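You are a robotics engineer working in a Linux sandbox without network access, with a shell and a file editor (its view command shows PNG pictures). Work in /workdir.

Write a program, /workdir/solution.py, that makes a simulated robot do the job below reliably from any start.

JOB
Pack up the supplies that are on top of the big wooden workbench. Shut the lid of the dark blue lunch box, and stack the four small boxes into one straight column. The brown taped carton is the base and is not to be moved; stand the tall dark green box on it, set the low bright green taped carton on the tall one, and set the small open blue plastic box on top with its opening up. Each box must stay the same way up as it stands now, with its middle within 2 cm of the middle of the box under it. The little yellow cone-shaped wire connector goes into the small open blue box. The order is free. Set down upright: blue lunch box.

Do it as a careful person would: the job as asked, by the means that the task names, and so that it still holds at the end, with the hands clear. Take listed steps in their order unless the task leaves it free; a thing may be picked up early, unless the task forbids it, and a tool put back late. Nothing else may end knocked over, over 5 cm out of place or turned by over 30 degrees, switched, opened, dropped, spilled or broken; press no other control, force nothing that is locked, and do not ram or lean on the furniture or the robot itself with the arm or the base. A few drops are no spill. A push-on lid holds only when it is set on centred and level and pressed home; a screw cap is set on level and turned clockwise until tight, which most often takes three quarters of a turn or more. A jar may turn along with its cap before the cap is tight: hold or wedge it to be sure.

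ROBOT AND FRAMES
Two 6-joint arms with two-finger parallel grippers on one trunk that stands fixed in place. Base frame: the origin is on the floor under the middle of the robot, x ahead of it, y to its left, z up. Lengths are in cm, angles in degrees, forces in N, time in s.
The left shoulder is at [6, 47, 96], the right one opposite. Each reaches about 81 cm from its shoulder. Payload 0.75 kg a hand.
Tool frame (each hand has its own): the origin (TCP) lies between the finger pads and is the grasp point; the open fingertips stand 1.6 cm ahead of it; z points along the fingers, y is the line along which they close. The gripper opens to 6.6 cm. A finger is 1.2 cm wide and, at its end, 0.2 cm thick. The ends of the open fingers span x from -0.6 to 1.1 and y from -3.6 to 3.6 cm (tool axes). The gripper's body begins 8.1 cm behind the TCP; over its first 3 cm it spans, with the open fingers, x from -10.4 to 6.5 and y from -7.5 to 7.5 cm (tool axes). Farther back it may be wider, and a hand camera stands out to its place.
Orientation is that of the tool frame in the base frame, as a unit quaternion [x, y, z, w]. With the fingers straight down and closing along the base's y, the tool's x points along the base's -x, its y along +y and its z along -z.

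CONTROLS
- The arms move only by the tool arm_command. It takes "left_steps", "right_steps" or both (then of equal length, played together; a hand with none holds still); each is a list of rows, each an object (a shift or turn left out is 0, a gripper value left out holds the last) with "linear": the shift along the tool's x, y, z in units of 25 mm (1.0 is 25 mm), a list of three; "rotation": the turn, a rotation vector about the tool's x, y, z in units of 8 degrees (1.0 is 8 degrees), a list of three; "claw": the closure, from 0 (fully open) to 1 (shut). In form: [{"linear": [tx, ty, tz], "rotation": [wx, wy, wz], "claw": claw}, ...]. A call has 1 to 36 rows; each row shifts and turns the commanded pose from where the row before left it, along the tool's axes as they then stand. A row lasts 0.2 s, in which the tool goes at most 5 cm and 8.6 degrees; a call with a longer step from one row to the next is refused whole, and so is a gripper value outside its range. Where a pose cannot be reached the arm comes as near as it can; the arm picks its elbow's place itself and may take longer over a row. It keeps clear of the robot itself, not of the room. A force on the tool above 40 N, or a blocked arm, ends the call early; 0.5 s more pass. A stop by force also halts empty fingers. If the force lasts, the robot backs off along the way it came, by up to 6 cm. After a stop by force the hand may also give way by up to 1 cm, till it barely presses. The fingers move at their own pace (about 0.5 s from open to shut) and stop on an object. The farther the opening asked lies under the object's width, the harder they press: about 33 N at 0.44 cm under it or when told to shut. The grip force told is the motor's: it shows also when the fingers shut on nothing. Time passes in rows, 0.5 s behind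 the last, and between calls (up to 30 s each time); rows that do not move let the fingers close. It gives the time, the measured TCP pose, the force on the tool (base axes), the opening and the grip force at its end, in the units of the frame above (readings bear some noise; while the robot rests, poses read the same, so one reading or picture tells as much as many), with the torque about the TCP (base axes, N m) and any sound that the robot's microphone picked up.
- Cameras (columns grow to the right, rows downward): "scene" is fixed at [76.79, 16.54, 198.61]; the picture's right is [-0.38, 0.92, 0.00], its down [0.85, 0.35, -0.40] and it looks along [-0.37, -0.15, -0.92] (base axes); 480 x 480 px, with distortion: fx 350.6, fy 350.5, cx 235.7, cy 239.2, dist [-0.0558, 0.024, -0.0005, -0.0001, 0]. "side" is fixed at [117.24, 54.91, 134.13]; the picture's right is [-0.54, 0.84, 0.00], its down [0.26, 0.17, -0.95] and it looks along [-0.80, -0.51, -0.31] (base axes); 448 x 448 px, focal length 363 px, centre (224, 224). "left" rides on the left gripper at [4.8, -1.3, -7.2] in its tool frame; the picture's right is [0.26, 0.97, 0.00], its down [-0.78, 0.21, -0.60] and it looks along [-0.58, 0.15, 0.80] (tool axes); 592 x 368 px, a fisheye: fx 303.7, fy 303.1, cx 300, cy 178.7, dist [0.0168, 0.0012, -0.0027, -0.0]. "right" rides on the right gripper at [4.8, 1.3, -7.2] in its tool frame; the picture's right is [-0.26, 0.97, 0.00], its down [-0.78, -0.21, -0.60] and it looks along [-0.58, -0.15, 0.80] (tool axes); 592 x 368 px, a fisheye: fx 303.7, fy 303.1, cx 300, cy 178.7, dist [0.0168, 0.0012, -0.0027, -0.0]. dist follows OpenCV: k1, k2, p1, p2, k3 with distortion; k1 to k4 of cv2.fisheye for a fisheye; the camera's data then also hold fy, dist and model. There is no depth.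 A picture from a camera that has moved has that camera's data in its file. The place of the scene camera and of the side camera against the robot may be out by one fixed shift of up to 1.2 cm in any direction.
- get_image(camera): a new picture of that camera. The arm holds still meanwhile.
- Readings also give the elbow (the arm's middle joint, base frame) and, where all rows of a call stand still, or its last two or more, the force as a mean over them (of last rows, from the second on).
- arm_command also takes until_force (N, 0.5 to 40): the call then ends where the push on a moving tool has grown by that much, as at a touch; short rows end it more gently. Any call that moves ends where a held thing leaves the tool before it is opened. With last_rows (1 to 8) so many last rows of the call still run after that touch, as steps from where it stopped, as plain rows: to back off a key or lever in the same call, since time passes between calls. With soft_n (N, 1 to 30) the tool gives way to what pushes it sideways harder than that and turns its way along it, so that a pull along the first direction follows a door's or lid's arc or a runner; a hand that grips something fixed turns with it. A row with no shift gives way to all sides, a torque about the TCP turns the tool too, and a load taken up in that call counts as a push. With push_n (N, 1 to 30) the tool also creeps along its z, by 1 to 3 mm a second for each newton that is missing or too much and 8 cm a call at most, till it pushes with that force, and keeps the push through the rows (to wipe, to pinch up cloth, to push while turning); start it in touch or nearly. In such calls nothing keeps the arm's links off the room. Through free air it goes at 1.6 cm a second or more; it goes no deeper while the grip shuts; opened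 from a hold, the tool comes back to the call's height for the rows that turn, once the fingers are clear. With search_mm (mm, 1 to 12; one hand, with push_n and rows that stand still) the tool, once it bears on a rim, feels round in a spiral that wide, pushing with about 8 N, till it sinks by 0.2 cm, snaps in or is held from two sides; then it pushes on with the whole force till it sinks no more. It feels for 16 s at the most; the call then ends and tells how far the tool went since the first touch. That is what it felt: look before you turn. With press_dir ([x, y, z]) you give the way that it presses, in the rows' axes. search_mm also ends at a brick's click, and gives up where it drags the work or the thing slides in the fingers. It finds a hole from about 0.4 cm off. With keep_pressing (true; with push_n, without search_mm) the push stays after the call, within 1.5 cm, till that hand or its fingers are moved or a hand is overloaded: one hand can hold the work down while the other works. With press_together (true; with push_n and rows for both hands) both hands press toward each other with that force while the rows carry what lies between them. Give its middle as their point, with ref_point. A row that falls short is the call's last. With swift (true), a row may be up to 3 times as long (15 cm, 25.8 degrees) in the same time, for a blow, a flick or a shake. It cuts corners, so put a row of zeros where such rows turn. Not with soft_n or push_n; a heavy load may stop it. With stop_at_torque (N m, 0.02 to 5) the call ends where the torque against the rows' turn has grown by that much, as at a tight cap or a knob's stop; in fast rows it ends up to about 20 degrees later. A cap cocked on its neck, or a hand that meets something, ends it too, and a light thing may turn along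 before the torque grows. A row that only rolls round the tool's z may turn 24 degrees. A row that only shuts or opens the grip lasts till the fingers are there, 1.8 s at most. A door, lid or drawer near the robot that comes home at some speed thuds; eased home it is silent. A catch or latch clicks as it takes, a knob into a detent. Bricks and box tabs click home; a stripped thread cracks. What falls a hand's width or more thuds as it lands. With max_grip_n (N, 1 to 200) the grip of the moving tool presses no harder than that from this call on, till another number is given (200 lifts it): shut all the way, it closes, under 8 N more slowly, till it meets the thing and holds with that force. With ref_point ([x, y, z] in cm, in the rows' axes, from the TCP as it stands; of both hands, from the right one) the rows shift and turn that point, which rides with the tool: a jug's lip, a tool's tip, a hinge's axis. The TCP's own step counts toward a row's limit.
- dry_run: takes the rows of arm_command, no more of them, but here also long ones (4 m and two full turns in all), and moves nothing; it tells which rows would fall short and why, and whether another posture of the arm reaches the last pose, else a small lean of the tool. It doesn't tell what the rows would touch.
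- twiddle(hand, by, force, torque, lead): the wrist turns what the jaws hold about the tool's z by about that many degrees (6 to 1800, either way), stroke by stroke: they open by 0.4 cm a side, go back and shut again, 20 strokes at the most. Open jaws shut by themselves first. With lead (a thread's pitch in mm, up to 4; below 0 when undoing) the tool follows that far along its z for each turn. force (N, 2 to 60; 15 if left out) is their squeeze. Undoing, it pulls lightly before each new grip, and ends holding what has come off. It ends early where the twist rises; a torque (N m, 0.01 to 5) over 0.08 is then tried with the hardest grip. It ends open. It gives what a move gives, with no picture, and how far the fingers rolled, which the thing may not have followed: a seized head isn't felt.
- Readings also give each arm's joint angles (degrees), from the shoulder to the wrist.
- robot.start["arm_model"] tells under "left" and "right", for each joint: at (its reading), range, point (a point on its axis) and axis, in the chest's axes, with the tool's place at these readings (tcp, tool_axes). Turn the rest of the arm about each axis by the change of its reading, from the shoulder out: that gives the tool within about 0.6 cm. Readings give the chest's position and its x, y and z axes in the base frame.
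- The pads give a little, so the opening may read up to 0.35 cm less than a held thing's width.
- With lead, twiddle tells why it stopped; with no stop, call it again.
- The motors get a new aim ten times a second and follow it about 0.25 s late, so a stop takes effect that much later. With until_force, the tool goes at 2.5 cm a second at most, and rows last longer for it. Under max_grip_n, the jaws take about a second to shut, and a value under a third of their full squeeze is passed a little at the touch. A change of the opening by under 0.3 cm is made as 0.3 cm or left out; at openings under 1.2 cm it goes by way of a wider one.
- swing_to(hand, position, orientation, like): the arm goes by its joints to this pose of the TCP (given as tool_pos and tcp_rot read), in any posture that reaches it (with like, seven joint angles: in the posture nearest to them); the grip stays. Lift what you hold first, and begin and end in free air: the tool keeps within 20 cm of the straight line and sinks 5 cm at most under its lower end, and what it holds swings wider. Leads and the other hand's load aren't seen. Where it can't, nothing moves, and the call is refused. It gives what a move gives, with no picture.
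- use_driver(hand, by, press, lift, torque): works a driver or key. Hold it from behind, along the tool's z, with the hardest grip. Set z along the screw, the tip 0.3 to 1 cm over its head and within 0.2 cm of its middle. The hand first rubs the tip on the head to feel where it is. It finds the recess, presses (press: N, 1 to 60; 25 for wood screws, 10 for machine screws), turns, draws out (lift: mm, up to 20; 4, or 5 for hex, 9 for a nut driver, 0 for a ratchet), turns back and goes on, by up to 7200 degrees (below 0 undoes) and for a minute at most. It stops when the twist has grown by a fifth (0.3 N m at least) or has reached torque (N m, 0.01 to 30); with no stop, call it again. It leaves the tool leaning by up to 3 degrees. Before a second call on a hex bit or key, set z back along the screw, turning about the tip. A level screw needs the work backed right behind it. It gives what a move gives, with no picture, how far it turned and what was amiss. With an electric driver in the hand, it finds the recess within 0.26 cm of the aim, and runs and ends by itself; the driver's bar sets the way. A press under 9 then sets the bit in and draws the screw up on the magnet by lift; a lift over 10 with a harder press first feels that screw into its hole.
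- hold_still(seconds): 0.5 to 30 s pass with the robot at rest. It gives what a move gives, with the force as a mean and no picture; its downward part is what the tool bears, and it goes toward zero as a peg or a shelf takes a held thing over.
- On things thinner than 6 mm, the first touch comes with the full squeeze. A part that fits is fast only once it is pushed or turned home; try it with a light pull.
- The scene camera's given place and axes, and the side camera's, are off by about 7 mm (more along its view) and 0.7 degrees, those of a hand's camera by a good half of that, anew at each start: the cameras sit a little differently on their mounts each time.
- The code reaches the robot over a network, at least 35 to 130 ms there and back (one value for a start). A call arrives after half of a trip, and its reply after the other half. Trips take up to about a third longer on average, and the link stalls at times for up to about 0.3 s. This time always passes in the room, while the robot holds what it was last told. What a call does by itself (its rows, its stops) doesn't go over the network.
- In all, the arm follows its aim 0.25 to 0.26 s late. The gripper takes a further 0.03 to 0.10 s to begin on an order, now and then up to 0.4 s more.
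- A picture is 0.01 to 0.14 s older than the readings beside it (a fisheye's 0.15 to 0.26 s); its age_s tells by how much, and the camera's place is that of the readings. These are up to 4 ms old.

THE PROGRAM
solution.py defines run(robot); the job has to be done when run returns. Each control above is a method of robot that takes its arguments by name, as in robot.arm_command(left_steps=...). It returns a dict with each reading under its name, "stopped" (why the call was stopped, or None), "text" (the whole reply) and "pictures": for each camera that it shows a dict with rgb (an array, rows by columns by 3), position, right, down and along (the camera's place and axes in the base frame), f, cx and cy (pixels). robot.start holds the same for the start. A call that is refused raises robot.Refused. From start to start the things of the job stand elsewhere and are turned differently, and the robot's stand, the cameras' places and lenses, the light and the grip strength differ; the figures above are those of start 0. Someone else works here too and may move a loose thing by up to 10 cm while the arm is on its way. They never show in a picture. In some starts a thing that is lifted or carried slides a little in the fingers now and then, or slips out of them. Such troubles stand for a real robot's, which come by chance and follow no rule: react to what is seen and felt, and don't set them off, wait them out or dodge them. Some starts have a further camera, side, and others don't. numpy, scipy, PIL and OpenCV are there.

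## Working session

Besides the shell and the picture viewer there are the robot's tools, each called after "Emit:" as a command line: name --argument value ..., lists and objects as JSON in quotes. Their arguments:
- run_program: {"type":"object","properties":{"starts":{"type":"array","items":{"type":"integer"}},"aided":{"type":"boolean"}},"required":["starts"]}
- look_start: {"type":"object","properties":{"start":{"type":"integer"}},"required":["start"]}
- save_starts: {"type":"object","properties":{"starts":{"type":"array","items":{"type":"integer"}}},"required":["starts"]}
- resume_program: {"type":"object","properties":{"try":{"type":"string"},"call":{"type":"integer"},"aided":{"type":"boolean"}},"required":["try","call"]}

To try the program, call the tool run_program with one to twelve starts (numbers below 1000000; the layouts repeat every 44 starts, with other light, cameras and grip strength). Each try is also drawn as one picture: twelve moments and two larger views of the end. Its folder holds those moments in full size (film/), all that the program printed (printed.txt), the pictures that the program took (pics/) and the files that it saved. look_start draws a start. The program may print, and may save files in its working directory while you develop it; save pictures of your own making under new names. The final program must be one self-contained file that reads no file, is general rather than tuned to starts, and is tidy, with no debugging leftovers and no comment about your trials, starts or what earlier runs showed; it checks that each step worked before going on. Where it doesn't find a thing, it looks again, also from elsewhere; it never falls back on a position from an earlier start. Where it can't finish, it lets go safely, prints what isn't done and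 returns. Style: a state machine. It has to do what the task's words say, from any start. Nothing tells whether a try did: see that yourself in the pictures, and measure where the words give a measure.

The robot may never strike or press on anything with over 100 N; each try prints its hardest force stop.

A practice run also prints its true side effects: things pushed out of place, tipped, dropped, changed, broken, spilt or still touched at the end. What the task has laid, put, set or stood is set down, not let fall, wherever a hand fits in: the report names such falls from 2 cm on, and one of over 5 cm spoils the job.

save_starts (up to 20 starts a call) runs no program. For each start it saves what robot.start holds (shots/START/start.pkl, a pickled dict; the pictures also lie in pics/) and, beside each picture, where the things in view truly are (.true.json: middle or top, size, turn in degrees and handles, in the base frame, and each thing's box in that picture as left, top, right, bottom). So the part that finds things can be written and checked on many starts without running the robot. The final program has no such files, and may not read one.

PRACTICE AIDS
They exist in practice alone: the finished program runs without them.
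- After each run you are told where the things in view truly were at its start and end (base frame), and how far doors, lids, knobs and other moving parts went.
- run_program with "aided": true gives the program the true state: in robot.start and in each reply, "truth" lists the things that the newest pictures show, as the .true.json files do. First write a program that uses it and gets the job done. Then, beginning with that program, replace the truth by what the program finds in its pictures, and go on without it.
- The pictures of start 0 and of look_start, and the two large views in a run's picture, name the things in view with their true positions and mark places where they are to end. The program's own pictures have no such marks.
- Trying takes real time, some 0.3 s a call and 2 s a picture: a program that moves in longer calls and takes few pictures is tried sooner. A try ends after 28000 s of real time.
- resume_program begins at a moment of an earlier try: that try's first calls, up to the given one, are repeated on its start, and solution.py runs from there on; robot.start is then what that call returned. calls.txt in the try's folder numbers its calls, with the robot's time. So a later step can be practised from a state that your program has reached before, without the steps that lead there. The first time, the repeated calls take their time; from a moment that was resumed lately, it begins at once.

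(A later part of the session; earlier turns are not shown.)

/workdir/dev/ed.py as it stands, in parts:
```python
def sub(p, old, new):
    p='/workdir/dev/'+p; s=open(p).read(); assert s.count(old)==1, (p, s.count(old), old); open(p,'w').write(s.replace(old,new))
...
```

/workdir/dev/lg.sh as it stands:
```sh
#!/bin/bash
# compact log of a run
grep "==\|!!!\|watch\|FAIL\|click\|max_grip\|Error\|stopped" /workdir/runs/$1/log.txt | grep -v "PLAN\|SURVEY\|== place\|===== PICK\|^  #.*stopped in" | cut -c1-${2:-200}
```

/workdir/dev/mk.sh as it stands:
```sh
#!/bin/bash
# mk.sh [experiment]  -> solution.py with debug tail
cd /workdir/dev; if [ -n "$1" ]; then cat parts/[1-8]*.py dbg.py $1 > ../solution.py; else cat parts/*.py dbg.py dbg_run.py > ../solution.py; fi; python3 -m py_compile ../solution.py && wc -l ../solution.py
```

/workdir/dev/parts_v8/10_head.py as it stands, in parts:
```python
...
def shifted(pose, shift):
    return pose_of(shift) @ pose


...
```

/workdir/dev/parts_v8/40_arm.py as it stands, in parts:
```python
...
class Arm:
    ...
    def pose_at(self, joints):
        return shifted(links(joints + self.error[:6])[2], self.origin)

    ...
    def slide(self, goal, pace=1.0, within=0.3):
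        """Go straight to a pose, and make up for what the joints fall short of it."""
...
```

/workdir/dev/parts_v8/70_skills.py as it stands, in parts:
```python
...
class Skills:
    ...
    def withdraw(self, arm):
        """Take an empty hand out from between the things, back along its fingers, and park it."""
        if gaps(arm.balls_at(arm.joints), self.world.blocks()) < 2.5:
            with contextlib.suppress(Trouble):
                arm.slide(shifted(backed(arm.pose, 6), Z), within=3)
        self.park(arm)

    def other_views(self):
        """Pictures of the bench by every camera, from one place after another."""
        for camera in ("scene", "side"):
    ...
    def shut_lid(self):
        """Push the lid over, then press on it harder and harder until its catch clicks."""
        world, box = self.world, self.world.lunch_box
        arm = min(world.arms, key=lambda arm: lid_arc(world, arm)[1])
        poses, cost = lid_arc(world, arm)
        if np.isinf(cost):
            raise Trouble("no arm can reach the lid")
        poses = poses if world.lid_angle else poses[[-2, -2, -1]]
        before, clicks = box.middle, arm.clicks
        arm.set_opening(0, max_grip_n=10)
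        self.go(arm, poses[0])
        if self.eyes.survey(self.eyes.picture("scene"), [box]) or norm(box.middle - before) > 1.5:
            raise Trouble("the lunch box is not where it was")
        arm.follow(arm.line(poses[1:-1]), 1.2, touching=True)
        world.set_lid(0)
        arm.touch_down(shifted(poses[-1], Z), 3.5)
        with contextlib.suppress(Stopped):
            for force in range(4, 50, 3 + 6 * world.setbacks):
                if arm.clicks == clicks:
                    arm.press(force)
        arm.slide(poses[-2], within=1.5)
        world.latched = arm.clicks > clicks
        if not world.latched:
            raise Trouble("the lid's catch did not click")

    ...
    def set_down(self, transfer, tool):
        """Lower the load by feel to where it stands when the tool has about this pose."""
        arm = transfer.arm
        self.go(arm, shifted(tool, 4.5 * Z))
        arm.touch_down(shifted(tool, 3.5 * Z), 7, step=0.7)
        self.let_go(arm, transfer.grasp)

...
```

```bash
cd /workdir/dev; cp -r parts parts_v9; python3 - <<'E'
from ed import *
sub('parts/70_skills.py','''        with contextlib.suppress(Stopped):
            arm.slide(shifted(arm.pose, 2.5 * Z), within=2)
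        self.set_down(transfer, arm.pose_at(transfer.joints_at_grip))
        transfer.thing.pose = transfer.start
''','''        with contextlib.suppress(Trouble):
            arm.slide(shifted(arm.pose, 2.5 * Z), within=2)
        if arm.load:
            self.set_down(transfer, arm.pose_at(transfer.joints_at_grip))
            transfer.thing.pose = transfer.start
''')
E
./mk.sh; cat dbg.py dbg_run.py | head -150
```

```text
2312 ../solution.py


# ---- debug tail
import pickle, time, traceback
np.set_printoptions(linewidth=200, suppress=True, precision=2)
NAMES = {'brown carton': 'box of cabinet screws', 'tall dark green box': 'screw box', 'bright green carton': 'box of brads',
         'open blue box': 'wall box', 'wire connector': 'wire connector', 'lunch box': 'lunch box'}
LOG = open('log.txt', 'w')
def log(*a): print(*a, file=LOG, flush=True)
class Proxy:
    def __init__(s, robot): s.r = robot; s.start = robot.start; s.Refused = robot.Refused; s.n = 0; s.calls = [('start', {}, robot.start)]; s.truth = {}; s.seen(robot.start); s.pic = 0
    def seen(s, o):
        for t in o.get('truth', []) or []:
            if t['centre'][0] < 78 or t['name'] != 'wire connector': s.truth[t['name']] = t
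    def __getattr__(s, n):
        def f(**k):
            o = getattr(s.r, n)(**k); s.n += 1; s.seen(o)
            if n != 'get_image':
                h = k.get('hand') or ('left' if 'left_steps' in k else 'right')
                extra = [l for l in o['text'].split('\n') if not l.startswith(('stops so far', 'stopped in', 'left_', 'right_', 'chest', 'time_s', 'left joints', 'right joints', 'truth'))]
                log('  #%d t%.0f %s %s' % (s.n, o['time_s'], h[0], len(k.get(h + '_steps', [])) or n), np.array(o[h + '_tool_pos']), 'q', np.delete(o[h + '_joint angles'], 2).round().astype(int),
                    'F', np.round(o[h + '_ft_force']).astype(int), 'w', o[h + '_gripper_width'], o[h + '_finger_force'], {a: b for a, b in k.items() if n == 'arm_command' and 'steps' not in a} or '', o['stopped'] or '', str(extra)[:300] if extra else '')
            else: s.pic += 1; log('  #%d pic %s' % (s.n, k['camera']))
            return o
        return f
FITS = []
def drawfit(im, f, col=(255, 0, 255)):
    rel = f.relative(f.state); eye = inverse(rel)[:3, 3]
    for e in f.shape.edges:
        m, h = e.middle, e.half
        if max((eye - m) @ a for a in e.faces) > 0:
            uv = f.view.pixels(carry(rel, m + np.linspace(-1, 1, 9)[:, None] * h))
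            if np.abs(uv).max() < 3000: cv2.polylines(im, [(uv * 8).astype(np.int32)], False, col, 1, cv2.LINE_AA, 3)
def instrument(P):
    import copy
    def wrapm(cls, name, after=None, before=None):
        old = getattr(cls, name)
        def new(self, *a, **k):
            if before: before(self, *a, **k)
            r = old(self, *a, **k)
            if after: after(self, r, *a, **k)
            return r
        setattr(cls, name, new)
    def init_after(f, r, *a, **k): f.made = (P.n, f.view.pose.copy(), f.view.open.copy() if f.view.fisheye else None)
    wrapm(Fit, '__init__', init_after)
    def polish_after(f, r, *a, **k):
        if not f.view.fisheye or len(f.shape.edges) == 6 and f.outline <= .9: return
        im = getattr(f.view, 'im', None)
        if im is None: im = f.view.im = (f.view.rgb * (0.7 + 0.3 * f.view.open[..., None])).astype(np.uint8); f.view.k = 0
        drawfit(im, f, (255, 0, 255) if sound(f) else (255, 0, 0)); f.view.k += 1
        txt = '#%d f%.2f s%.2f o%.2f x%.1f' % (P.n, f.fill, f.shown, f.outline, norm(f.state))
        cv2.putText(im, txt, (3, 368 - 16 * f.view.k + 10), 0, 0.5, (0, 0, 0), 3); cv2.putText(im, txt, (3, 368 - 16 * f.view.k + 10), 0, 0.5, (255, 255, 0), 1)
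        cv2.imwrite('fit%03d.jpg' % P.n, im[..., ::-1])
        log('    fit', f.shape.size, txt, 'pose', f.pose[:3, 3], 'yaw%.1f lean%.1f' % (heading(f.pose[:3, 0]), lean(f.pose)), 'cam', (f.state @ f.doubt.T)[6:])
        if DUMP: pickle.dump(dict(rgb=f.view.rgb.astype(np.uint8), view={k: getattr(f.view, k) for k in ('focal', 'centre', 'fisheye', 'distortion')}, pose=f.made[1], open=f.made[2] > .5, size=f.shape.size, guess=f.guess, doubt=f.doubt, pivot=f.pivot, blocks=f.blocks, balls=f.balls, state=f.state), open('fit%03d_%d.pkl' % (P.n, f.view.k), 'wb'))
    wrapm(Fit, 'polish', lambda f, r, *a: len(f.shape.edges) == 6 and polish_after(f, r)); wrapm(Fit, 'solve', lambda f, r: polish_after(r, r))
    def follow_after(arm, r, path, *a, **k): log('    follow miss', between(arm.pose_at(path[-1]), arm.pose), 'dq', arm.joints - path[-1], 'moved', (path[-1] - path[0]).round(1))
    wrapm(Arm, 'follow', follow_after)
    wrapm(Eyes, 'hand_view', lambda e, r, arm: log('    crept', between(arm.pose_at(arm.j0), arm.pose)), lambda e, arm: setattr(arm, 'j0', arm.joints))
    def tr(name):
        t = P.truth.get(NAMES[name]); return '' if not t else 'truth %s yaw %s tilt %s' % (t['centre'], t.get('yaw'), t.get('tilt'))
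    def survey_after(e, r, *a, **k):
        for t in a[1]: log('    survey', t.name, None if t.pose is None else (t.middle, round(float(heading(t.pose[:3, 0])))), tr(t.name))
        log('    missing', [t.name for t in r])
    wrapm(Eyes, 'survey', survey_after)
    def spilt_after(e, r, view):
        box = e.world.open_box; mouth = grid(*[cells(l - 1, 0.2) for l in box.size[:2]], [box.size[2] / 2]); red, green, blue = view.sample(view.rgb, view.pixels(carry(inverse(view.pose) @ box.pose, mouth))[None])[0].T
        log('    == holds', r, 'count', (blue < 0.9 * green - 1).sum(), 'ray', box.middle - view.pose[:3, 3], tr('wire connector'), tr('open blue box'))
        cv2.imwrite('peek%03d.png' % P.n, view.rgb.astype(np.uint8)[..., ::-1])
    wrapm(Eyes, 'holds_connector', spilt_after)
    wrapm(Skills, 'measure_pile', lambda s, r: [log('    == pile', b.name, s.world.offset(b), tr(b.name)) for b in s.world.pile[1:]])
    wrapm(Eyes, 'sight', lambda e, r, arm, thing, *a, **k: log('    sight', arm.side, thing.name, 'OK' if r else 'FAIL', 'err', arm.error, 'rel', (inverse(thing.pose) @ arm.pose)[:3, 3], tr(thing.name)))
    wrapm(Eyes, 'sight', lambda e, r, arm, thing: arm.load and log('    == held rel', (arm.pose @ arm.grip)[:3, 3] - thing.middle, 'true', P.truth.get(NAMES[arm.load.name]) and np.array(P.truth[NAMES[arm.load.name]]['centre']) - P.truth[NAMES[thing.name]]['centre']))
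    wrapm(Skills, 'enter', before=lambda s, arm, thing, g, tol, **k: arm.load and log('    == drop', 'tips', carry(g.poses, FINGERTIP[None])[0], 'tilt %.1f' % (180 - lean(g.poses)), 'gate', g.gates))
    def enter_after(s, r, arm, thing, *a, **k):
        if arm.load:
            P.get_image(camera=arm.side); log('    == in: believed', (arm.pose @ arm.grip)[:3, 3] - thing.middle, 'tips', carry(inverse(thing.pose) @ arm.pose, FINGERTIP[None])[0], tr('wire connector'), tr(thing.name))
    wrapm(Skills, 'enter', enter_after)
    def tdesc(s, t): log('==', t.arm.side, t.thing.name, 'pitch %.0f' % np.degrees(np.arcsin(-t.grasp.poses[2, 2])), t.grasp.poses[:3, 3], 'gate %.1f' % t.grasp.gates, None if t.place is None else (t.place[:3, 3], round(float(heading(t.place[:3, 0])))), t.support and t.support.name)
    wrapm(Skills, 'reach', before=tdesc)
    W = {}
    def g_after(e, now, w, box, prior):
        ref = e.world.under(box); a, b = P.truth.get(NAMES[box.name]), P.truth.get(NAMES[ref.name])
        ray = now[:3, 3] - (w.pose @ w.mount)[:3, 3]; h = ray * [1, 1, 0] / norm(ray[:2]); B = np.array([h, np.cross(Z, h), Z])
        er = None if not a or not b else [B @ ((p[:3, 3] - ref.middle) - (np.array(a['centre']) - b['centre'])) for p in (prior, W['seen'], now)]
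        log('    watch', 'off', e.world.offset(box) + now[:3, 3] - box.middle, 'lean %.1f' % lean(now), 'd%.0f el%.0f' % (norm(ray), -np.degrees(np.arcsin(ray[2] / norm(ray)))), *([] if er is None else ['ERR prior', er[0], 'seen', er[1], 'fused', er[2], 'tilt', a.get('tilt')]))
    wrapm(Eyes, 'measure', lambda e, r, *a: W.update(seen=r)); wrapm(Eyes, 'gauge', g_after)
    wrapm(Arm, 'touch_down', lambda arm, r, goal, *a, **k: log('    == touched at %.1f above goal' % (arm.pose[2, 3] - goal[2, 3]), a))
    for st in State:
        if hasattr(Job, st.name.lower()): wrapm(Job, st.name.lower(), before=lambda j, n=st.name: log('=====', n, 'cpu %.0f' % time.process_time()))
    oldinit = Trouble.__init__
    def ti(s, *a): oldinit(s, *a); log('!!!!', *a)
    Trouble.__init__ = ti
    return wrapm
DUMP = True
def run(robot):
    P = Proxy(robot); instrument(P)
    try: Job(P).run()
    except Exception: log(traceback.format_exc()); print(traceback.format_exc()[-700:])
```

Emit:
run_program --starts '[192]'

```text
start 192: the program ran to its end; ended at 884 s after 475 calls; force stops 12, the hardest at 40 N; side effects: screw box tipped; screw box was dropped, not set down; picture: runs/058_start192/film.png
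truly, at the start (base frame, cm): lunch box lid middle [47.8, -44.0, 101.0], turned to 105.0 degrees (shut 0.0, open 105.0); screw box middle [55.4, -26.2, 97.5], turned 0.0 degrees; box of cabinet screws middle [65.9, -5.5, 93.0], turned -154.0 degrees; box of brads middle [60.7, 3.9, 92.0], turned 0.0 degrees; wall box middle [55.4, 36.5, 93.5], turned 0.0 degrees; wire connector middle [65.6, 21.2, 91.2], turned 52.0 degrees
truly, at the end (base frame, cm): lunch box lid middle [59.4, -44.0, 96.7], turned to -0.0 degrees (shut 0.0, open 105.0); screw box middle [67.9, -21.8, 93.0], turned 28.0 degrees; box of cabinet screws middle [65.8, -5.5, 93.0], turned -154.0 degrees; box of brads middle [55.8, 7.7, 92.0], turned 16.0 degrees; wall box middle [55.4, 36.4, 93.5], turned 1.0 degrees; wire connector middle [54.9, 37.5, 91.0], turned 137.0 degrees; lunch box middle [59.1, -44.0, 92.2], turned 90.0 degrees
truly, parts that move: lunch box lid turns from 0 (shut) to 105 (open) degrees: 105 at the start, -0 to 105 on the way, -0 at the end; hanging cleat first screw slides from 0 (shut) to 18 (open) mm: 0 at the start, 0 to 0 on the way, 0 at the end; hanging cleat second screw slides from 0 (shut) to 18 (open) mm: 0 at the start, 0 to 0 on the way, 0 at the end
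STACK: the right arm stopped: stopped (right hand): the force on the tool passed its limit at 40 N (the readings are from after the stop); the commanded pose is now the measured one
SET_ASIDE: the tall dark green box slipped out of the fingers
ALIGN: the tall dark green box is not where it was
ALIGN: the tall dark green box is not where it was
PICK: the tall dark green box is not where it was
ALIGN: the tall dark green box is not where it was
PICK: the tall dark green box does not show in front of the fingers
Not done: the tall dark green box is not on the column; the bright green carton is not on the column; the open blue box is not on the column
```

View /workdir/runs/058_start192/film.png

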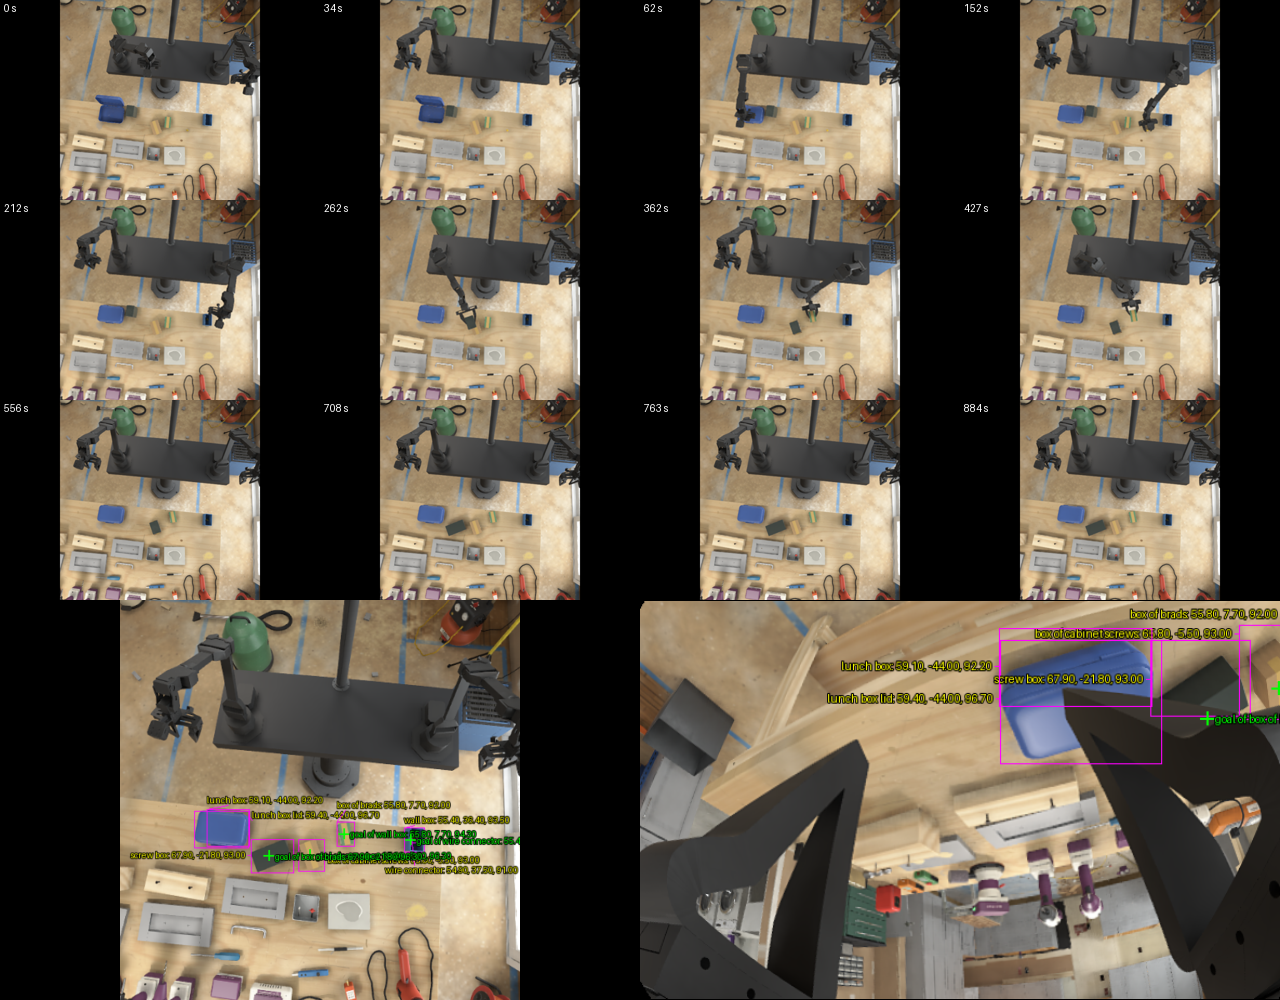

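```bash
cd /workdir/dev; ./lg.sh 058_start192 210 | head -60
```

```text
===== ALIGN cpu 7
===== LID cpu 9
  #19 t39 r 2 [ 30.88 -51.32 122.31] q [-10 -25  85   0 100   0] F [ 4 -1  3] w 0.0 0.0 {'max_grip_n': 10}  
  #26 t62 r 10 [ 64.69 -43.64  99.18] q [ 3 30 63  2 61  4] F [10 -1 15] w 0.0 0.1   ['heard: click']
    == touched at 0.6 above goal (3.5,)
== left wire connector pitch 40 [-0.35  0.35  0.71] gate 5.0 None None
  #45 t155 l 2 [65.93 21.52 91.8 ] q [ 33  44  63 -53  47  73] F [-6  2  4] w 0.96 10.2 {'max_grip_n': 10}  
===== STOW cpu 78
    == held rel [-0.4   1.85  9.48] true None
    == drop tips [ 0.5  0.  -0.1] tilt 7.5 gate 5.4
    == held rel [-0.53  0.5   6.77] true None
    == held rel [-0.38  0.22  6.02] true None
    == in: believed [0.5  0.06 0.66] tips [ 0.57 -0.07 -0.12]  
    == holds True count 56 ray [  9.04  -0.25 -20.57]  
== right tall dark green box pitch 12 [-2.23  0.    3.5 ] gate 5.7 (array([ 65.28,  -3.99, 103.5 ]), 25) brown carton
  #115 t251 r 2 [ 55.13 -27.04 100.59] q [ 34  13 116  60 -41 -40] F [-12  -8   2] w 5.88 22.0 {'max_grip_n': 25}  
===== STACK cpu 89
    watch off [-3.25 -3.37  4.45] lean 0.7 d28 el-2
    watch off [ 0.21 -0.27  1.51] lean 0.5 d28 el5
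    == touched at -0.0 above goal ()
    watch off [-0.11 -0.03  0.07] lean 0.5 d28 el8
    watch off [-0.11 -0.03  0.07] lean 0.3 d28 el8
== left bright green carton pitch 28 [-1.2  0.   0.9] gate 7.6 (array([54.97,  9.  , 92.  ]), 15) None
  #155 t341 l 2 [60.71  4.09 92.97] q [ 49  53  50 -65  48  80] F [-18  21   2] w 4.91 18.2 {'max_grip_n': 20}  
===== SET_ASIDE cpu 108
    == touched at -3.5 above goal (7,)
== right bright green carton pitch 28 [-3.6  0.   0.3] gate 4.9 (array([ 65.17,  -4.03, 113.  ]), 33) tall dark green box
  #205 t418 r 2 [54.2   6.14 91.54] q [ 57  56  46 -58  41  77] F [-10 -18   2] w 4.94 17.4 {'max_grip_n': 20}  
===== STACK cpu 117
  #228 t444 r swing_to [ 56.91  -1.68 116.9 ] q [44 36 34 -9 49 14] F [-11 -12  -8] w 4.91 19.0  stopped (right hand): the force on the tool passed its limit at 40 N (the readings are from after the stop); the 
!!!! the right arm stopped: stopped (right hand): the force on the tool passed its limit at 40 N (the readings are from after the stop); the commanded pose is now the measured one
  #232 t448 r swing_to [ 56.75  -1.24 115.1 ] q [ 44  35  39 -12  46  17] F [-5 -6 -5] w 4.91 19.7  stopped (right hand): the force on the tool passed its limit at 40 N (the readings are from after the stop); t
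!!!! the right arm stopped: stopped (right hand): the force on the tool passed its limit at 40 N (the readings are from after the stop); the commanded pose is now the measured one
  #245 t460 r swing_to [ 56.84  -1.68 116.5 ] q [ 44  36  35 -10  50  15] F [-23 -23 -18] w 4.91 19.7  stopped (right hand): the force on the tool passed its limit at 40 N (the readings are from after the stop)
!!!! the right arm stopped: stopped (right hand): the force on the tool passed its limit at 40 N (the readings are from after the stop); the commanded pose is now the measured one
  #248 t463 r swing_to [ 56.8   -1.55 115.92] q [ 44  36  35 -11  49  16] F [0 1 0] w 4.91 18.9  stopped (right hand): the force on the tool passed its limit at 40 N (the readings are from after the stop); the 
!!!! the right arm stopped: stopped (right hand): the force on the tool passed its limit at 40 N (the readings are from after the stop); the commanded pose is now the measured one
  #251 t466 r swing_to [ 56.77  -1.47 115.32] q [ 44  36  36 -12  49  17] F [4 4 2] w 4.91 19.4  stopped (right hand): the force on the tool passed its limit at 40 N (the readings are from after the stop); the 
!!!! the right arm stopped: stopped (right hand): the force on the tool passed its limit at 40 N (the readings are from after the stop); the commanded pose is now the measured one
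  #254 t470 r swing_to [ 56.72  -1.39 114.75] q [ 45  36  38 -13  48  18] F [-6 -7 -6] w 4.91 18.8  stopped (right hand): the force on the tool passed its limit at 40 N (the readings are from after the stop); t
!!!! the right arm stopped: stopped (right hand): the force on the tool passed its limit at 40 N (the readings are from after the stop); the commanded pose is now the measured one
  #257 t473 r swing_to [ 56.66  -1.26 114.2 ] q [ 45  36  39 -14  47  19] F [-1 -2 -3] w 4.91 19.2  stopped (right hand): the force on the tool passed its limit at 40 N (the readings are from after the stop); t
!!!! the right arm stopped: stopped (right hand): the force on the tool passed its limit at 40 N (the readings are from after the stop); the commanded pose is now the measured one
  #270 t486 r swing_to [ 56.78  -1.9  117.03] q [ 44  36  34 -10  50  14] F [3 4 6] w 4.91 19.9  stopped (right hand): the force on the tool passed its limit at 40 N (the readings are from after the stop); the 
!!!! the right arm stopped: stopped (right hand): the force on the tool passed its limit at 40 N (the readings are from after the stop); the commanded pose is now the measured one
  #273 t489 r swing_to [ 56.78  -1.78 116.4 ] q [ 44  36  36 -11  49  16] F [-6 -5 -5] w 4.91 19.4  stopped (right hand): the force on the tool passed its limit at 40 N (the readings are from after the stop); t
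!!!! the right arm stopped: stopped (right hand): the force on the tool passed its limit at 40 N (the readings are from after the stop); the commanded pose is now the measured one
  #277 t493 r swing_to [ 56.68  -1.33 114.71] q [ 45  35  40 -13  47  18] F [-3 -4 -3] w 4.91 19.3  stopped (right hand): the force on the tool passed its limit at 40 N (the readings are from after the stop); t
!!!! the right arm stopped: stopped (right hand): the force on the tool passed its limit at 40 N (the readings are from after the stop); the commanded pose is now the measured one
  #290 t504 r swing_to [ 56.76  -1.62 116.84] q [ 44  36  34 -10  50  15] F [-7 -8 -4] w 4.91 18.9  stopped (right hand): the force on the tool passed its limit at 40 N (the readings are from after the stop); t
!!!! the right arm stopped: stopped (right hand): the force on the tool passed its limit at 40 N (the readings are from after the stop); the commanded pose is now the measured one
  #294 t508 r swing_to [ 56.63  -1.13 115.02] q [ 45  36  39 -12  47  18] F [7 8 4] w 4.91 19.1  stopped (right hand): the force on the tool passed its limit at 40 N (the readings are from after the stop); the 
!!!! the right arm stopped: stopped (right hand): the force on the tool passed its limit at 40 N (the readings are from after the stop); the commanded pose is now the measured one
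===== RECOVER cpu 124
    == touched at -3.3 above goal (7,)
===== ALIGN cpu 126
== right tall dark green box pitch 16 [-1.12  0.    3.5 ] gate 6.9 (array([ 54.97, -21.  ,  97.5 ]), 0) None
  #357 t611 r 2 [ 66.56  -6.03 106.73] q [ 38  42  53 -47  17  54] F [-18 -17   0] w 5.88 22.1 {'max_grip_n': 25}  
===== SET_ASIDE cpu 137
  #371 t627 r swing_to [ 63.97 -10.21 113.55] q [ 41  34  53 -60  38  69] F [0 1 0] w 3.45 0.2  stopped (right hand): the held thing left the tool; the commanded pose is now the measured one ['stopped (right ha
```

```bash
cd /workdir/runs/058_start192; grep -n "" log.txt | sed -n '/#205 t418/,/#300 /p' | cut -c1-175 | grep -v "!!!!" | head -130
```

```text
422:  #205 t418 r 2 [54.2   6.14 91.54] q [ 57  56  46 -58  41  77] F [-10 -18   2] w 4.94 17.4 {'max_grip_n': 20}  
423:  #206 t420 r 12 [54.2   5.98 93.05] q [ 57  56  44 -54  44  73] F [  0   0 -13] w 4.94 17.9   
424:    follow miss [ 0.02 -0.21 -0.98 -0.72  1.09 -0.71] dq [-0.05  0.97 -0.71  1.11  1.   -0.69] moved [ 0.  -1.6 -1.7  2.9  1.6 -4. ]
425:  #207 t421 r swing_to [54.13  6.04 93.27] q [ 57  55  44 -54  44  73] F [17 25 -9] w 4.94 18.0   
426:  #208 t422 r swing_to [54.06  6.15 93.71] q [ 57  55  44 -55  43  74] F [21 30 -6] w 4.94 17.6   
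427:  #209 t423 r swing_to [53.97  6.25 94.23] q [ 57  54  44 -55  43  73] F [20 31 -7] w 4.94 17.6   
428:  #210 t424 r 2 [53.96  6.24 94.23] q [ 57  54  44 -55  43  73] F [19 30 -7] w 4.94 17.5   
429:    follow miss [-0.23  0.06  0.19  0.28  0.14  0.19] dq [ 0.13 -0.59  0.73  0.05 -0.25  0.29] moved [ 0.1 -0.9  0.4 -0.7 -0.7  0.2]
430:===== STACK cpu 117
431:  #211 t427 r 9 [53.77  6.27 98.67] q [ 57  53  38 -47  48  63] F [  1  -1 -11] w 4.94 17.1   
432:  #212 t427 r swing_to [54.21  6.2  99.64] q [ 56  52  38 -47  47  63] F [18 32 -3] w 4.94 17.8   
433:  #213 t428 r swing_to [54.69  5.77 99.72] q [ 55  50  42 -46  42  61] F [20 32 -3] w 4.94 17.5   
434:  #214 t429 r swing_to [55.02  5.2  99.78] q [ 54  48  46 -45  39  60] F [20 30 -4] w 4.94 17.8   
435:  #215 t430 r swing_to [55.29  4.58 99.85] q [ 53  46  50 -44  35  58] F [19 28 -3] w 4.94 17.4   
436:  #216 t431 r swing_to [55.53  3.85 99.98] q [ 51  43  54 -43  31  56] F [18 27 -4] w 4.94 17.1   
437:  #217 t432 r swing_to [55.7   3.   99.93] q [ 50  41  58 -42  27  54] F [18 25 -5] w 4.94 17.6   
438:  #218 t432 r swing_to [55.72  2.02 99.87] q [ 49  39  62 -41  24  53] F [17 24 -4] w 4.94 17.3   
439:  #219 t435 r 12 [ 56.72  -0.4  103.23] q [ 46  36  62 -31  27  40] F [-16 -18  -6] w 4.94 17.1   
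440:  #220 t436 r swing_to [ 56.8   -0.33 104.  ] q [ 46  36  60 -29  28  39] F [-14 -17  -6] w 4.94 16.8   
441:  #221 t437 r swing_to [ 56.97  -0.32 105.83] q [ 46  36  56 -27  32  36] F [-18 -19  -8] w 4.94 18.3   
442:  #222 t438 r swing_to [ 57.06  -0.26 107.65] q [ 46  36  52 -25  35  34] F [-20 -22 -10] w 4.94 18.0   
443:  #223 t439 r swing_to [ 57.08  -0.15 109.2 ] q [ 46  36  49 -22  38  31] F [-18 -21 -12] w 4.94 17.2   
444:  #224 t440 r swing_to [ 56.91  -0.18 111.27] q [ 46  37  44 -20  42  28] F [-21 -23 -13] w 4.94 17.3   
445:  #225 t440 r swing_to [ 56.57  -0.05 112.87] q [ 46  37  40 -18  45  24] F [-18 -18 -11] w 4.94 17.1   
446:  #226 t442 r swing_to [ 56.08   0.05 114.77] q [ 46  37  37 -15  48  21] F [-22 -23 -17] w 4.91 18.8   
447:  #227 t443 r swing_to [ 55.61   0.08 116.1 ] q [ 46  37  34 -13  50  18] F [-19 -21 -17] w 4.91 18.8   
448:  #228 t444 r swing_to [ 56.91  -1.68 116.9 ] q [44 36 34 -9 49 14] F [-11 -12  -8] w 4.91 19.0  stopped (right hand): the force on the tool passed its limit at 40 N (the 
450:  #229 t445 r swing_to [ 56.89  -1.7  116.62] q [44 36 34 -9 50 14] F [ 1  1 -4] w 4.91 19.6   
451:  #230 t446 r swing_to [ 56.88  -1.71 116.62] q [44 36 34 -9 50 14] F [ 0  2 -5] w 4.91 19.7   
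452:  #231 t447 r swing_to [ 56.87  -1.57 116.39] q [ 44  36  35 -10  49  16] F [18 16  3] w 4.91 19.1   
453:  #232 t448 r swing_to [ 56.75  -1.24 115.1 ] q [ 44  35  39 -12  46  17] F [-5 -6 -5] w 4.91 19.7  stopped (right hand): the force on the tool passed its limit at 40 N (t
455:  #233 t449 r swing_to [ 56.72  -1.28 114.84] q [ 44  36  39 -12  46  17] F [16 17  8] w 4.91 19.4   
456:  #234 t450 r swing_to [ 56.72  -1.28 114.83] q [ 44  35  39 -12  46  17] F [15 15  8] w 4.91 19.6   
457:  #235 t451 r swing_to [ 56.69  -1.19 114.52] q [ 45  35  40 -12  46  18] F [27 25 10] w 4.91 19.4   
458:  #236 t452 r swing_to [ 56.41  -0.85 113.38] q [ 45  34  44 -14  43  21] F [27 26  8] w 4.91 18.8   
459:  #237 t453 r swing_to [ 56.12  -0.59 112.27] q [ 46  34  48 -16  40  22] F [25 25  8] w 4.91 19.4   
460:  #238 t453 r swing_to [ 55.66  -0.34 111.1 ] q [ 46  33  52 -17  37  24] F [24 25  6] w 4.91 19.1   
461:  #239 t454 r swing_to [ 55.5   -0.19 110.91] q [ 46  33  52 -18  37  24] F [0 0 3] w 4.91 19.5   
462:  #240 t455 r swing_to [ 55.52  -0.08 111.52] q [ 46  34  49 -16  40  23] F [-19 -22 -13] w 4.91 19.1   
463:  #241 t456 r swing_to [ 55.6    0.03 112.82] q [ 46  35  45 -15  43  22] F [-20 -23 -14] w 4.91 19.7   
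464:  #242 t457 r swing_to [ 55.63   0.09 113.99] q [ 46  36  40 -15  46  21] F [-22 -24 -16] w 4.91 19.2   
465:  #243 t458 r swing_to [ 55.47   0.17 115.24] q [ 47  36  37 -14  48  20] F [-22 -24 -16] w 4.91 19.7   
466:  #244 t458 r swing_to [ 55.36   0.13 116.4 ] q [ 47  38  33 -13  51  18] F [-22 -24 -17] w 4.91 19.2   
467:  #245 t460 r swing_to [ 56.84  -1.68 116.5 ] q [ 44  36  35 -10  50  15] F [-23 -23 -18] w 4.91 19.7  stopped (right hand): the force on the tool passed its limit at 40 N
469:  #246 t461 r swing_to [ 56.74  -1.72 116.44] q [ 44  36  34 -10  50  15] F [ 3  2 -1] w 4.91 19.2   
470:  #247 t462 r swing_to [ 56.74  -1.72 116.44] q [ 44  36  34 -10  50  15] F [ 2  2 -3] w 4.91 19.4   
471:  #248 t463 r swing_to [ 56.8   -1.55 115.92] q [ 44  36  35 -11  49  16] F [0 1 0] w 4.91 18.9  stopped (right hand): the force on the tool passed its limit at 40 N (the 
473:  #249 t464 r swing_to [ 56.8   -1.56 115.72] q [ 44  36  36 -11  49  16] F [ 3  3 -2] w 4.91 19.6   
474:  #250 t465 r swing_to [ 56.8   -1.56 115.73] q [ 44  36  36 -11  49  16] F [ 3  3 -2] w 4.91 19.3   
475:  #251 t466 r swing_to [ 56.77  -1.47 115.32] q [ 44  36  36 -12  49  17] F [4 4 2] w 4.91 19.4  stopped (right hand): the force on the tool passed its limit at 40 N (the 
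477:  #252 t467 r swing_to [ 56.78  -1.5  115.22] q [ 44  36  37 -12  49  17] F [11 13  6] w 4.91 19.0   
478:  #253 t469 r 5 [ 56.78  -1.51 115.19] q [ 44  36  37 -12  49  17] F [11 11  4] w 4.91 19.5   
479:  #254 t470 r swing_to [ 56.72  -1.39 114.75] q [ 45  36  38 -13  48  18] F [-6 -7 -6] w 4.91 18.8  stopped (right hand): the force on the tool passed its limit at 40 N (t
481:  #255 t471 r swing_to [ 56.69  -1.43 114.34] q [ 45  36  38 -13  48  18] F [16 18  9] w 4.91 19.5   
482:  #256 t472 r swing_to [ 56.68  -1.43 114.35] q [ 45  36  38 -13  48  18] F [-12 -12 -14] w 4.91 19.6   
483:  #257 t473 r swing_to [ 56.66  -1.26 114.2 ] q [ 45  36  39 -14  47  19] F [-1 -2 -3] w 4.91 19.2  stopped (right hand): the force on the tool passed its limit at 40 N (t
485:  #258 t474 r swing_to [ 56.64  -1.32 114.08] q [ 45  36  39 -14  48  19] F [ 4  4 -1] w 4.91 19.4   
486:  #259 t476 r 5 [ 56.63  -1.31 114.08] q [ 45  36  39 -14  48  19] F [4 4 0] w 4.91 19.0   
487:  #260 t477 r swing_to [ 56.63  -1.19 113.71] q [ 45  36  40 -14  47  19] F [23 22  6] w 4.91 19.5   
488:  #261 t478 r swing_to [ 56.35  -0.95 112.91] q [ 46  35  43 -15  45  21] F [25 25  9] w 4.91 19.4   
489:  #262 t479 r swing_to [ 56.05  -0.67 111.78] q [ 46  34  48 -16  41  22] F [24 26  7] w 4.91 19.5   
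490:  #263 t479 r swing_to [ 55.61  -0.45 110.76] q [ 46  33  51 -18  38  24] F [25 25  6] w 4.91 19.5   
491:  #264 t480 r swing_to [ 55.39  -0.26 110.31] q [ 47  33  52 -18  38  24] F [6 6 6] w 4.91 19.6   
492:  #265 t481 r swing_to [ 55.4   -0.24 111.38] q [ 47  33  49 -17  40  23] F [-20 -21 -13] w 4.91 19.2   
493:  #266 t482 r swing_to [ 55.54  -0.11 112.63] q [ 47  35  45 -16  44  22] F [-21 -22 -13] w 4.91 19.2   
494:  #267 t483 r swing_to [ 55.44   0.05 113.89] q [ 47  36  41 -14  46  20] F [-21 -23 -15] w 4.91 19.5   
495:  #268 t484 r swing_to [ 55.44   0.1  115.03] q [ 47  36  37 -14  49  19] F [-22 -24 -15] w 4.91 19.6   
496:  #269 t484 r swing_to [ 55.26   0.14 116.31] q [ 47  38  32 -13  52  18] F [-21 -23 -18] w 4.91 19.4   
497:  #270 t486 r swing_to [ 56.78  -1.9  117.03] q [ 44  36  34 -10  50  14] F [3 4 6] w 4.91 19.9  stopped (right hand): the force on the tool passed its limit at 40 N (the 
499:  #271 t487 r swing_to [ 56.72  -1.88 116.81] q [ 44  36  34 -10  50  14] F [15 16  9] w 4.91 19.6   
500:  #272 t488 r swing_to [ 56.73  -1.9  116.79] q [ 44  36  34 -10  50  14] F [14 14  8] w 4.91 19.1   
501:  #273 t489 r swing_to [ 56.78  -1.78 116.4 ] q [ 44  36  36 -11  49  16] F [-6 -5 -5] w 4.91 19.4  stopped (right hand): the force on the tool passed its limit at 40 N (t
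503:  #274 t490 r swing_to [ 56.72  -1.81 116.19] q [ 44  36  36 -11  50  16] F [15 17  9] w 4.91 19.3   
504:  #275 t491 r swing_to [ 56.73  -1.82 116.17] q [ 44  36  36 -11  50  16] F [15 16  8] w 4.91 19.2   
505:  #276 t492 r swing_to [ 56.73  -1.62 115.67] q [ 44  36  37 -12  49  17] F [ 5  4 -8] w 4.91 19.4   
506:  #277 t493 r swing_to [ 56.68  -1.33 114.71] q [ 45  35  40 -13  47  18] F [-3 -4 -3] w 4.91 19.3  stopped (right hand): the force on the tool passed its limit at 40 N (t
508:  #278 t494 r swing_to [ 56.63  -1.37 114.42] q [ 45  35  40 -13  47  18] F [ 4  4 -1] w 4.91 20.0   
509:  #279 t495 r swing_to [ 56.63  -1.38 114.44] q [ 45  35  40 -13  47  18] F [-3 -2 -7] w 4.91 18.7   
510:  #280 t496 r swing_to [ 56.65  -1.25 114.05] q [ 45  35  41 -13  46  18] F [20 20  4] w 4.91 19.3   
511:  #281 t497 r swing_to [ 56.42  -0.96 113.13] q [ 45  35  44 -14  43  20] F [27 26  8] w 4.91 19.8   
512:  #282 t498 r swing_to [ 56.09  -0.67 112.06] q [ 46  34  47 -16  41  22] F [25 26  7] w 4.91 19.2   
513:  #283 t498 r swing_to [ 55.67  -0.38 110.94] q [ 46  33  51 -17  38  24] F [24 25  6] w 4.91 19.2   
514:  #284 t499 r swing_to [ 55.46  -0.26 110.52] q [ 46  33  52 -17  38  24] F [6 4 5] w 4.91 19.2   
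515:  #285 t500 r swing_to [ 55.49  -0.18 111.47] q [ 47  34  49 -17  40  24] F [-19 -22 -13] w 4.91 19.7   
516:  #286 t501 r swing_to [ 55.57  -0.07 112.7 ] q [ 47  35  45 -16  43  22] F [-20 -23 -14] w 4.91 19.8   
517:  #287 t502 r swing_to [ 55.48   0.11 113.98] q [ 47  36  40 -14  46  21] F [-21 -24 -15] w 4.91 19.2   
518:  #288 t502 r swing_to [ 55.48   0.14 115.13] q [ 47  36  37 -14  48  19] F [-22 -24 -16] w 4.91 19.8   
519:  #289 t503 r swing_to [ 55.25   0.13 116.36] q [ 47  37  33 -13  51  18] F [-22 -25 -18] w 4.91 19.0   
520:  #290 t504 r swing_to [ 56.76  -1.62 116.84] q [ 44  36  34 -10  50  15] F [-7 -8 -4] w 4.91 18.9  stopped (right hand): the force on the tool passed its limit at 40 N (t
522:  #291 t506 r swing_to [ 56.72  -1.57 116.59] q [ 44  36  34 -10  50  15] F [ 4  6 -2] w 4.91 19.5   
523:  #292 t506 r swing_to [ 56.72  -1.57 116.59] q [ 44  36  34 -10  50  15] F [ 2  2 -3] w 4.91 18.7   
524:  #293 t507 r swing_to [ 56.73  -1.55 116.36] q [ 44  36  35 -11  50  16] F [24 23 10] w 4.91 19.7   
525:  #294 t508 r swing_to [ 56.63  -1.13 115.02] q [ 45  36  39 -12  47  18] F [7 8 4] w 4.91 19.1  stopped (right hand): the force on the tool passed its limit at 40 N (the 
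527:===== RECOVER cpu 124
528:  #295 t509 r swing_to [ 56.61  -1.17 114.68] q [ 45  36  39 -12  47  17] F [14 16  9] w 4.91 19.2   
529:  #296 t510 r swing_to [ 56.58  -1.15 114.65] q [ 45  36  39 -12  47  18] F [4 4 5] w 4.91 19.8   
530:  #297 t511 r swing_to [ 56.63  -1.13 114.95] q [ 45  37  36 -12  49  17] F [-22 -24 -16] w 4.91 19.5   
531:  #298 t512 r swing_to [ 56.63  -1.2  115.84] q [ 45  37  34 -12  51  17] F [-23 -24 -17] w 4.91 19.5   
532:  #299 t512 r swing_to [ 56.73  -1.16 116.7 ] q [ 45  40  28 -11  54  16] F [-20 -22 -16] w 4.91 19.8   
533:  #300 t514 r 2 [ 56.72  -1.14 116.71] q [ 45  40  28 -11  54  16] F [-15 -15 -12] w 4.91 19.4   
```

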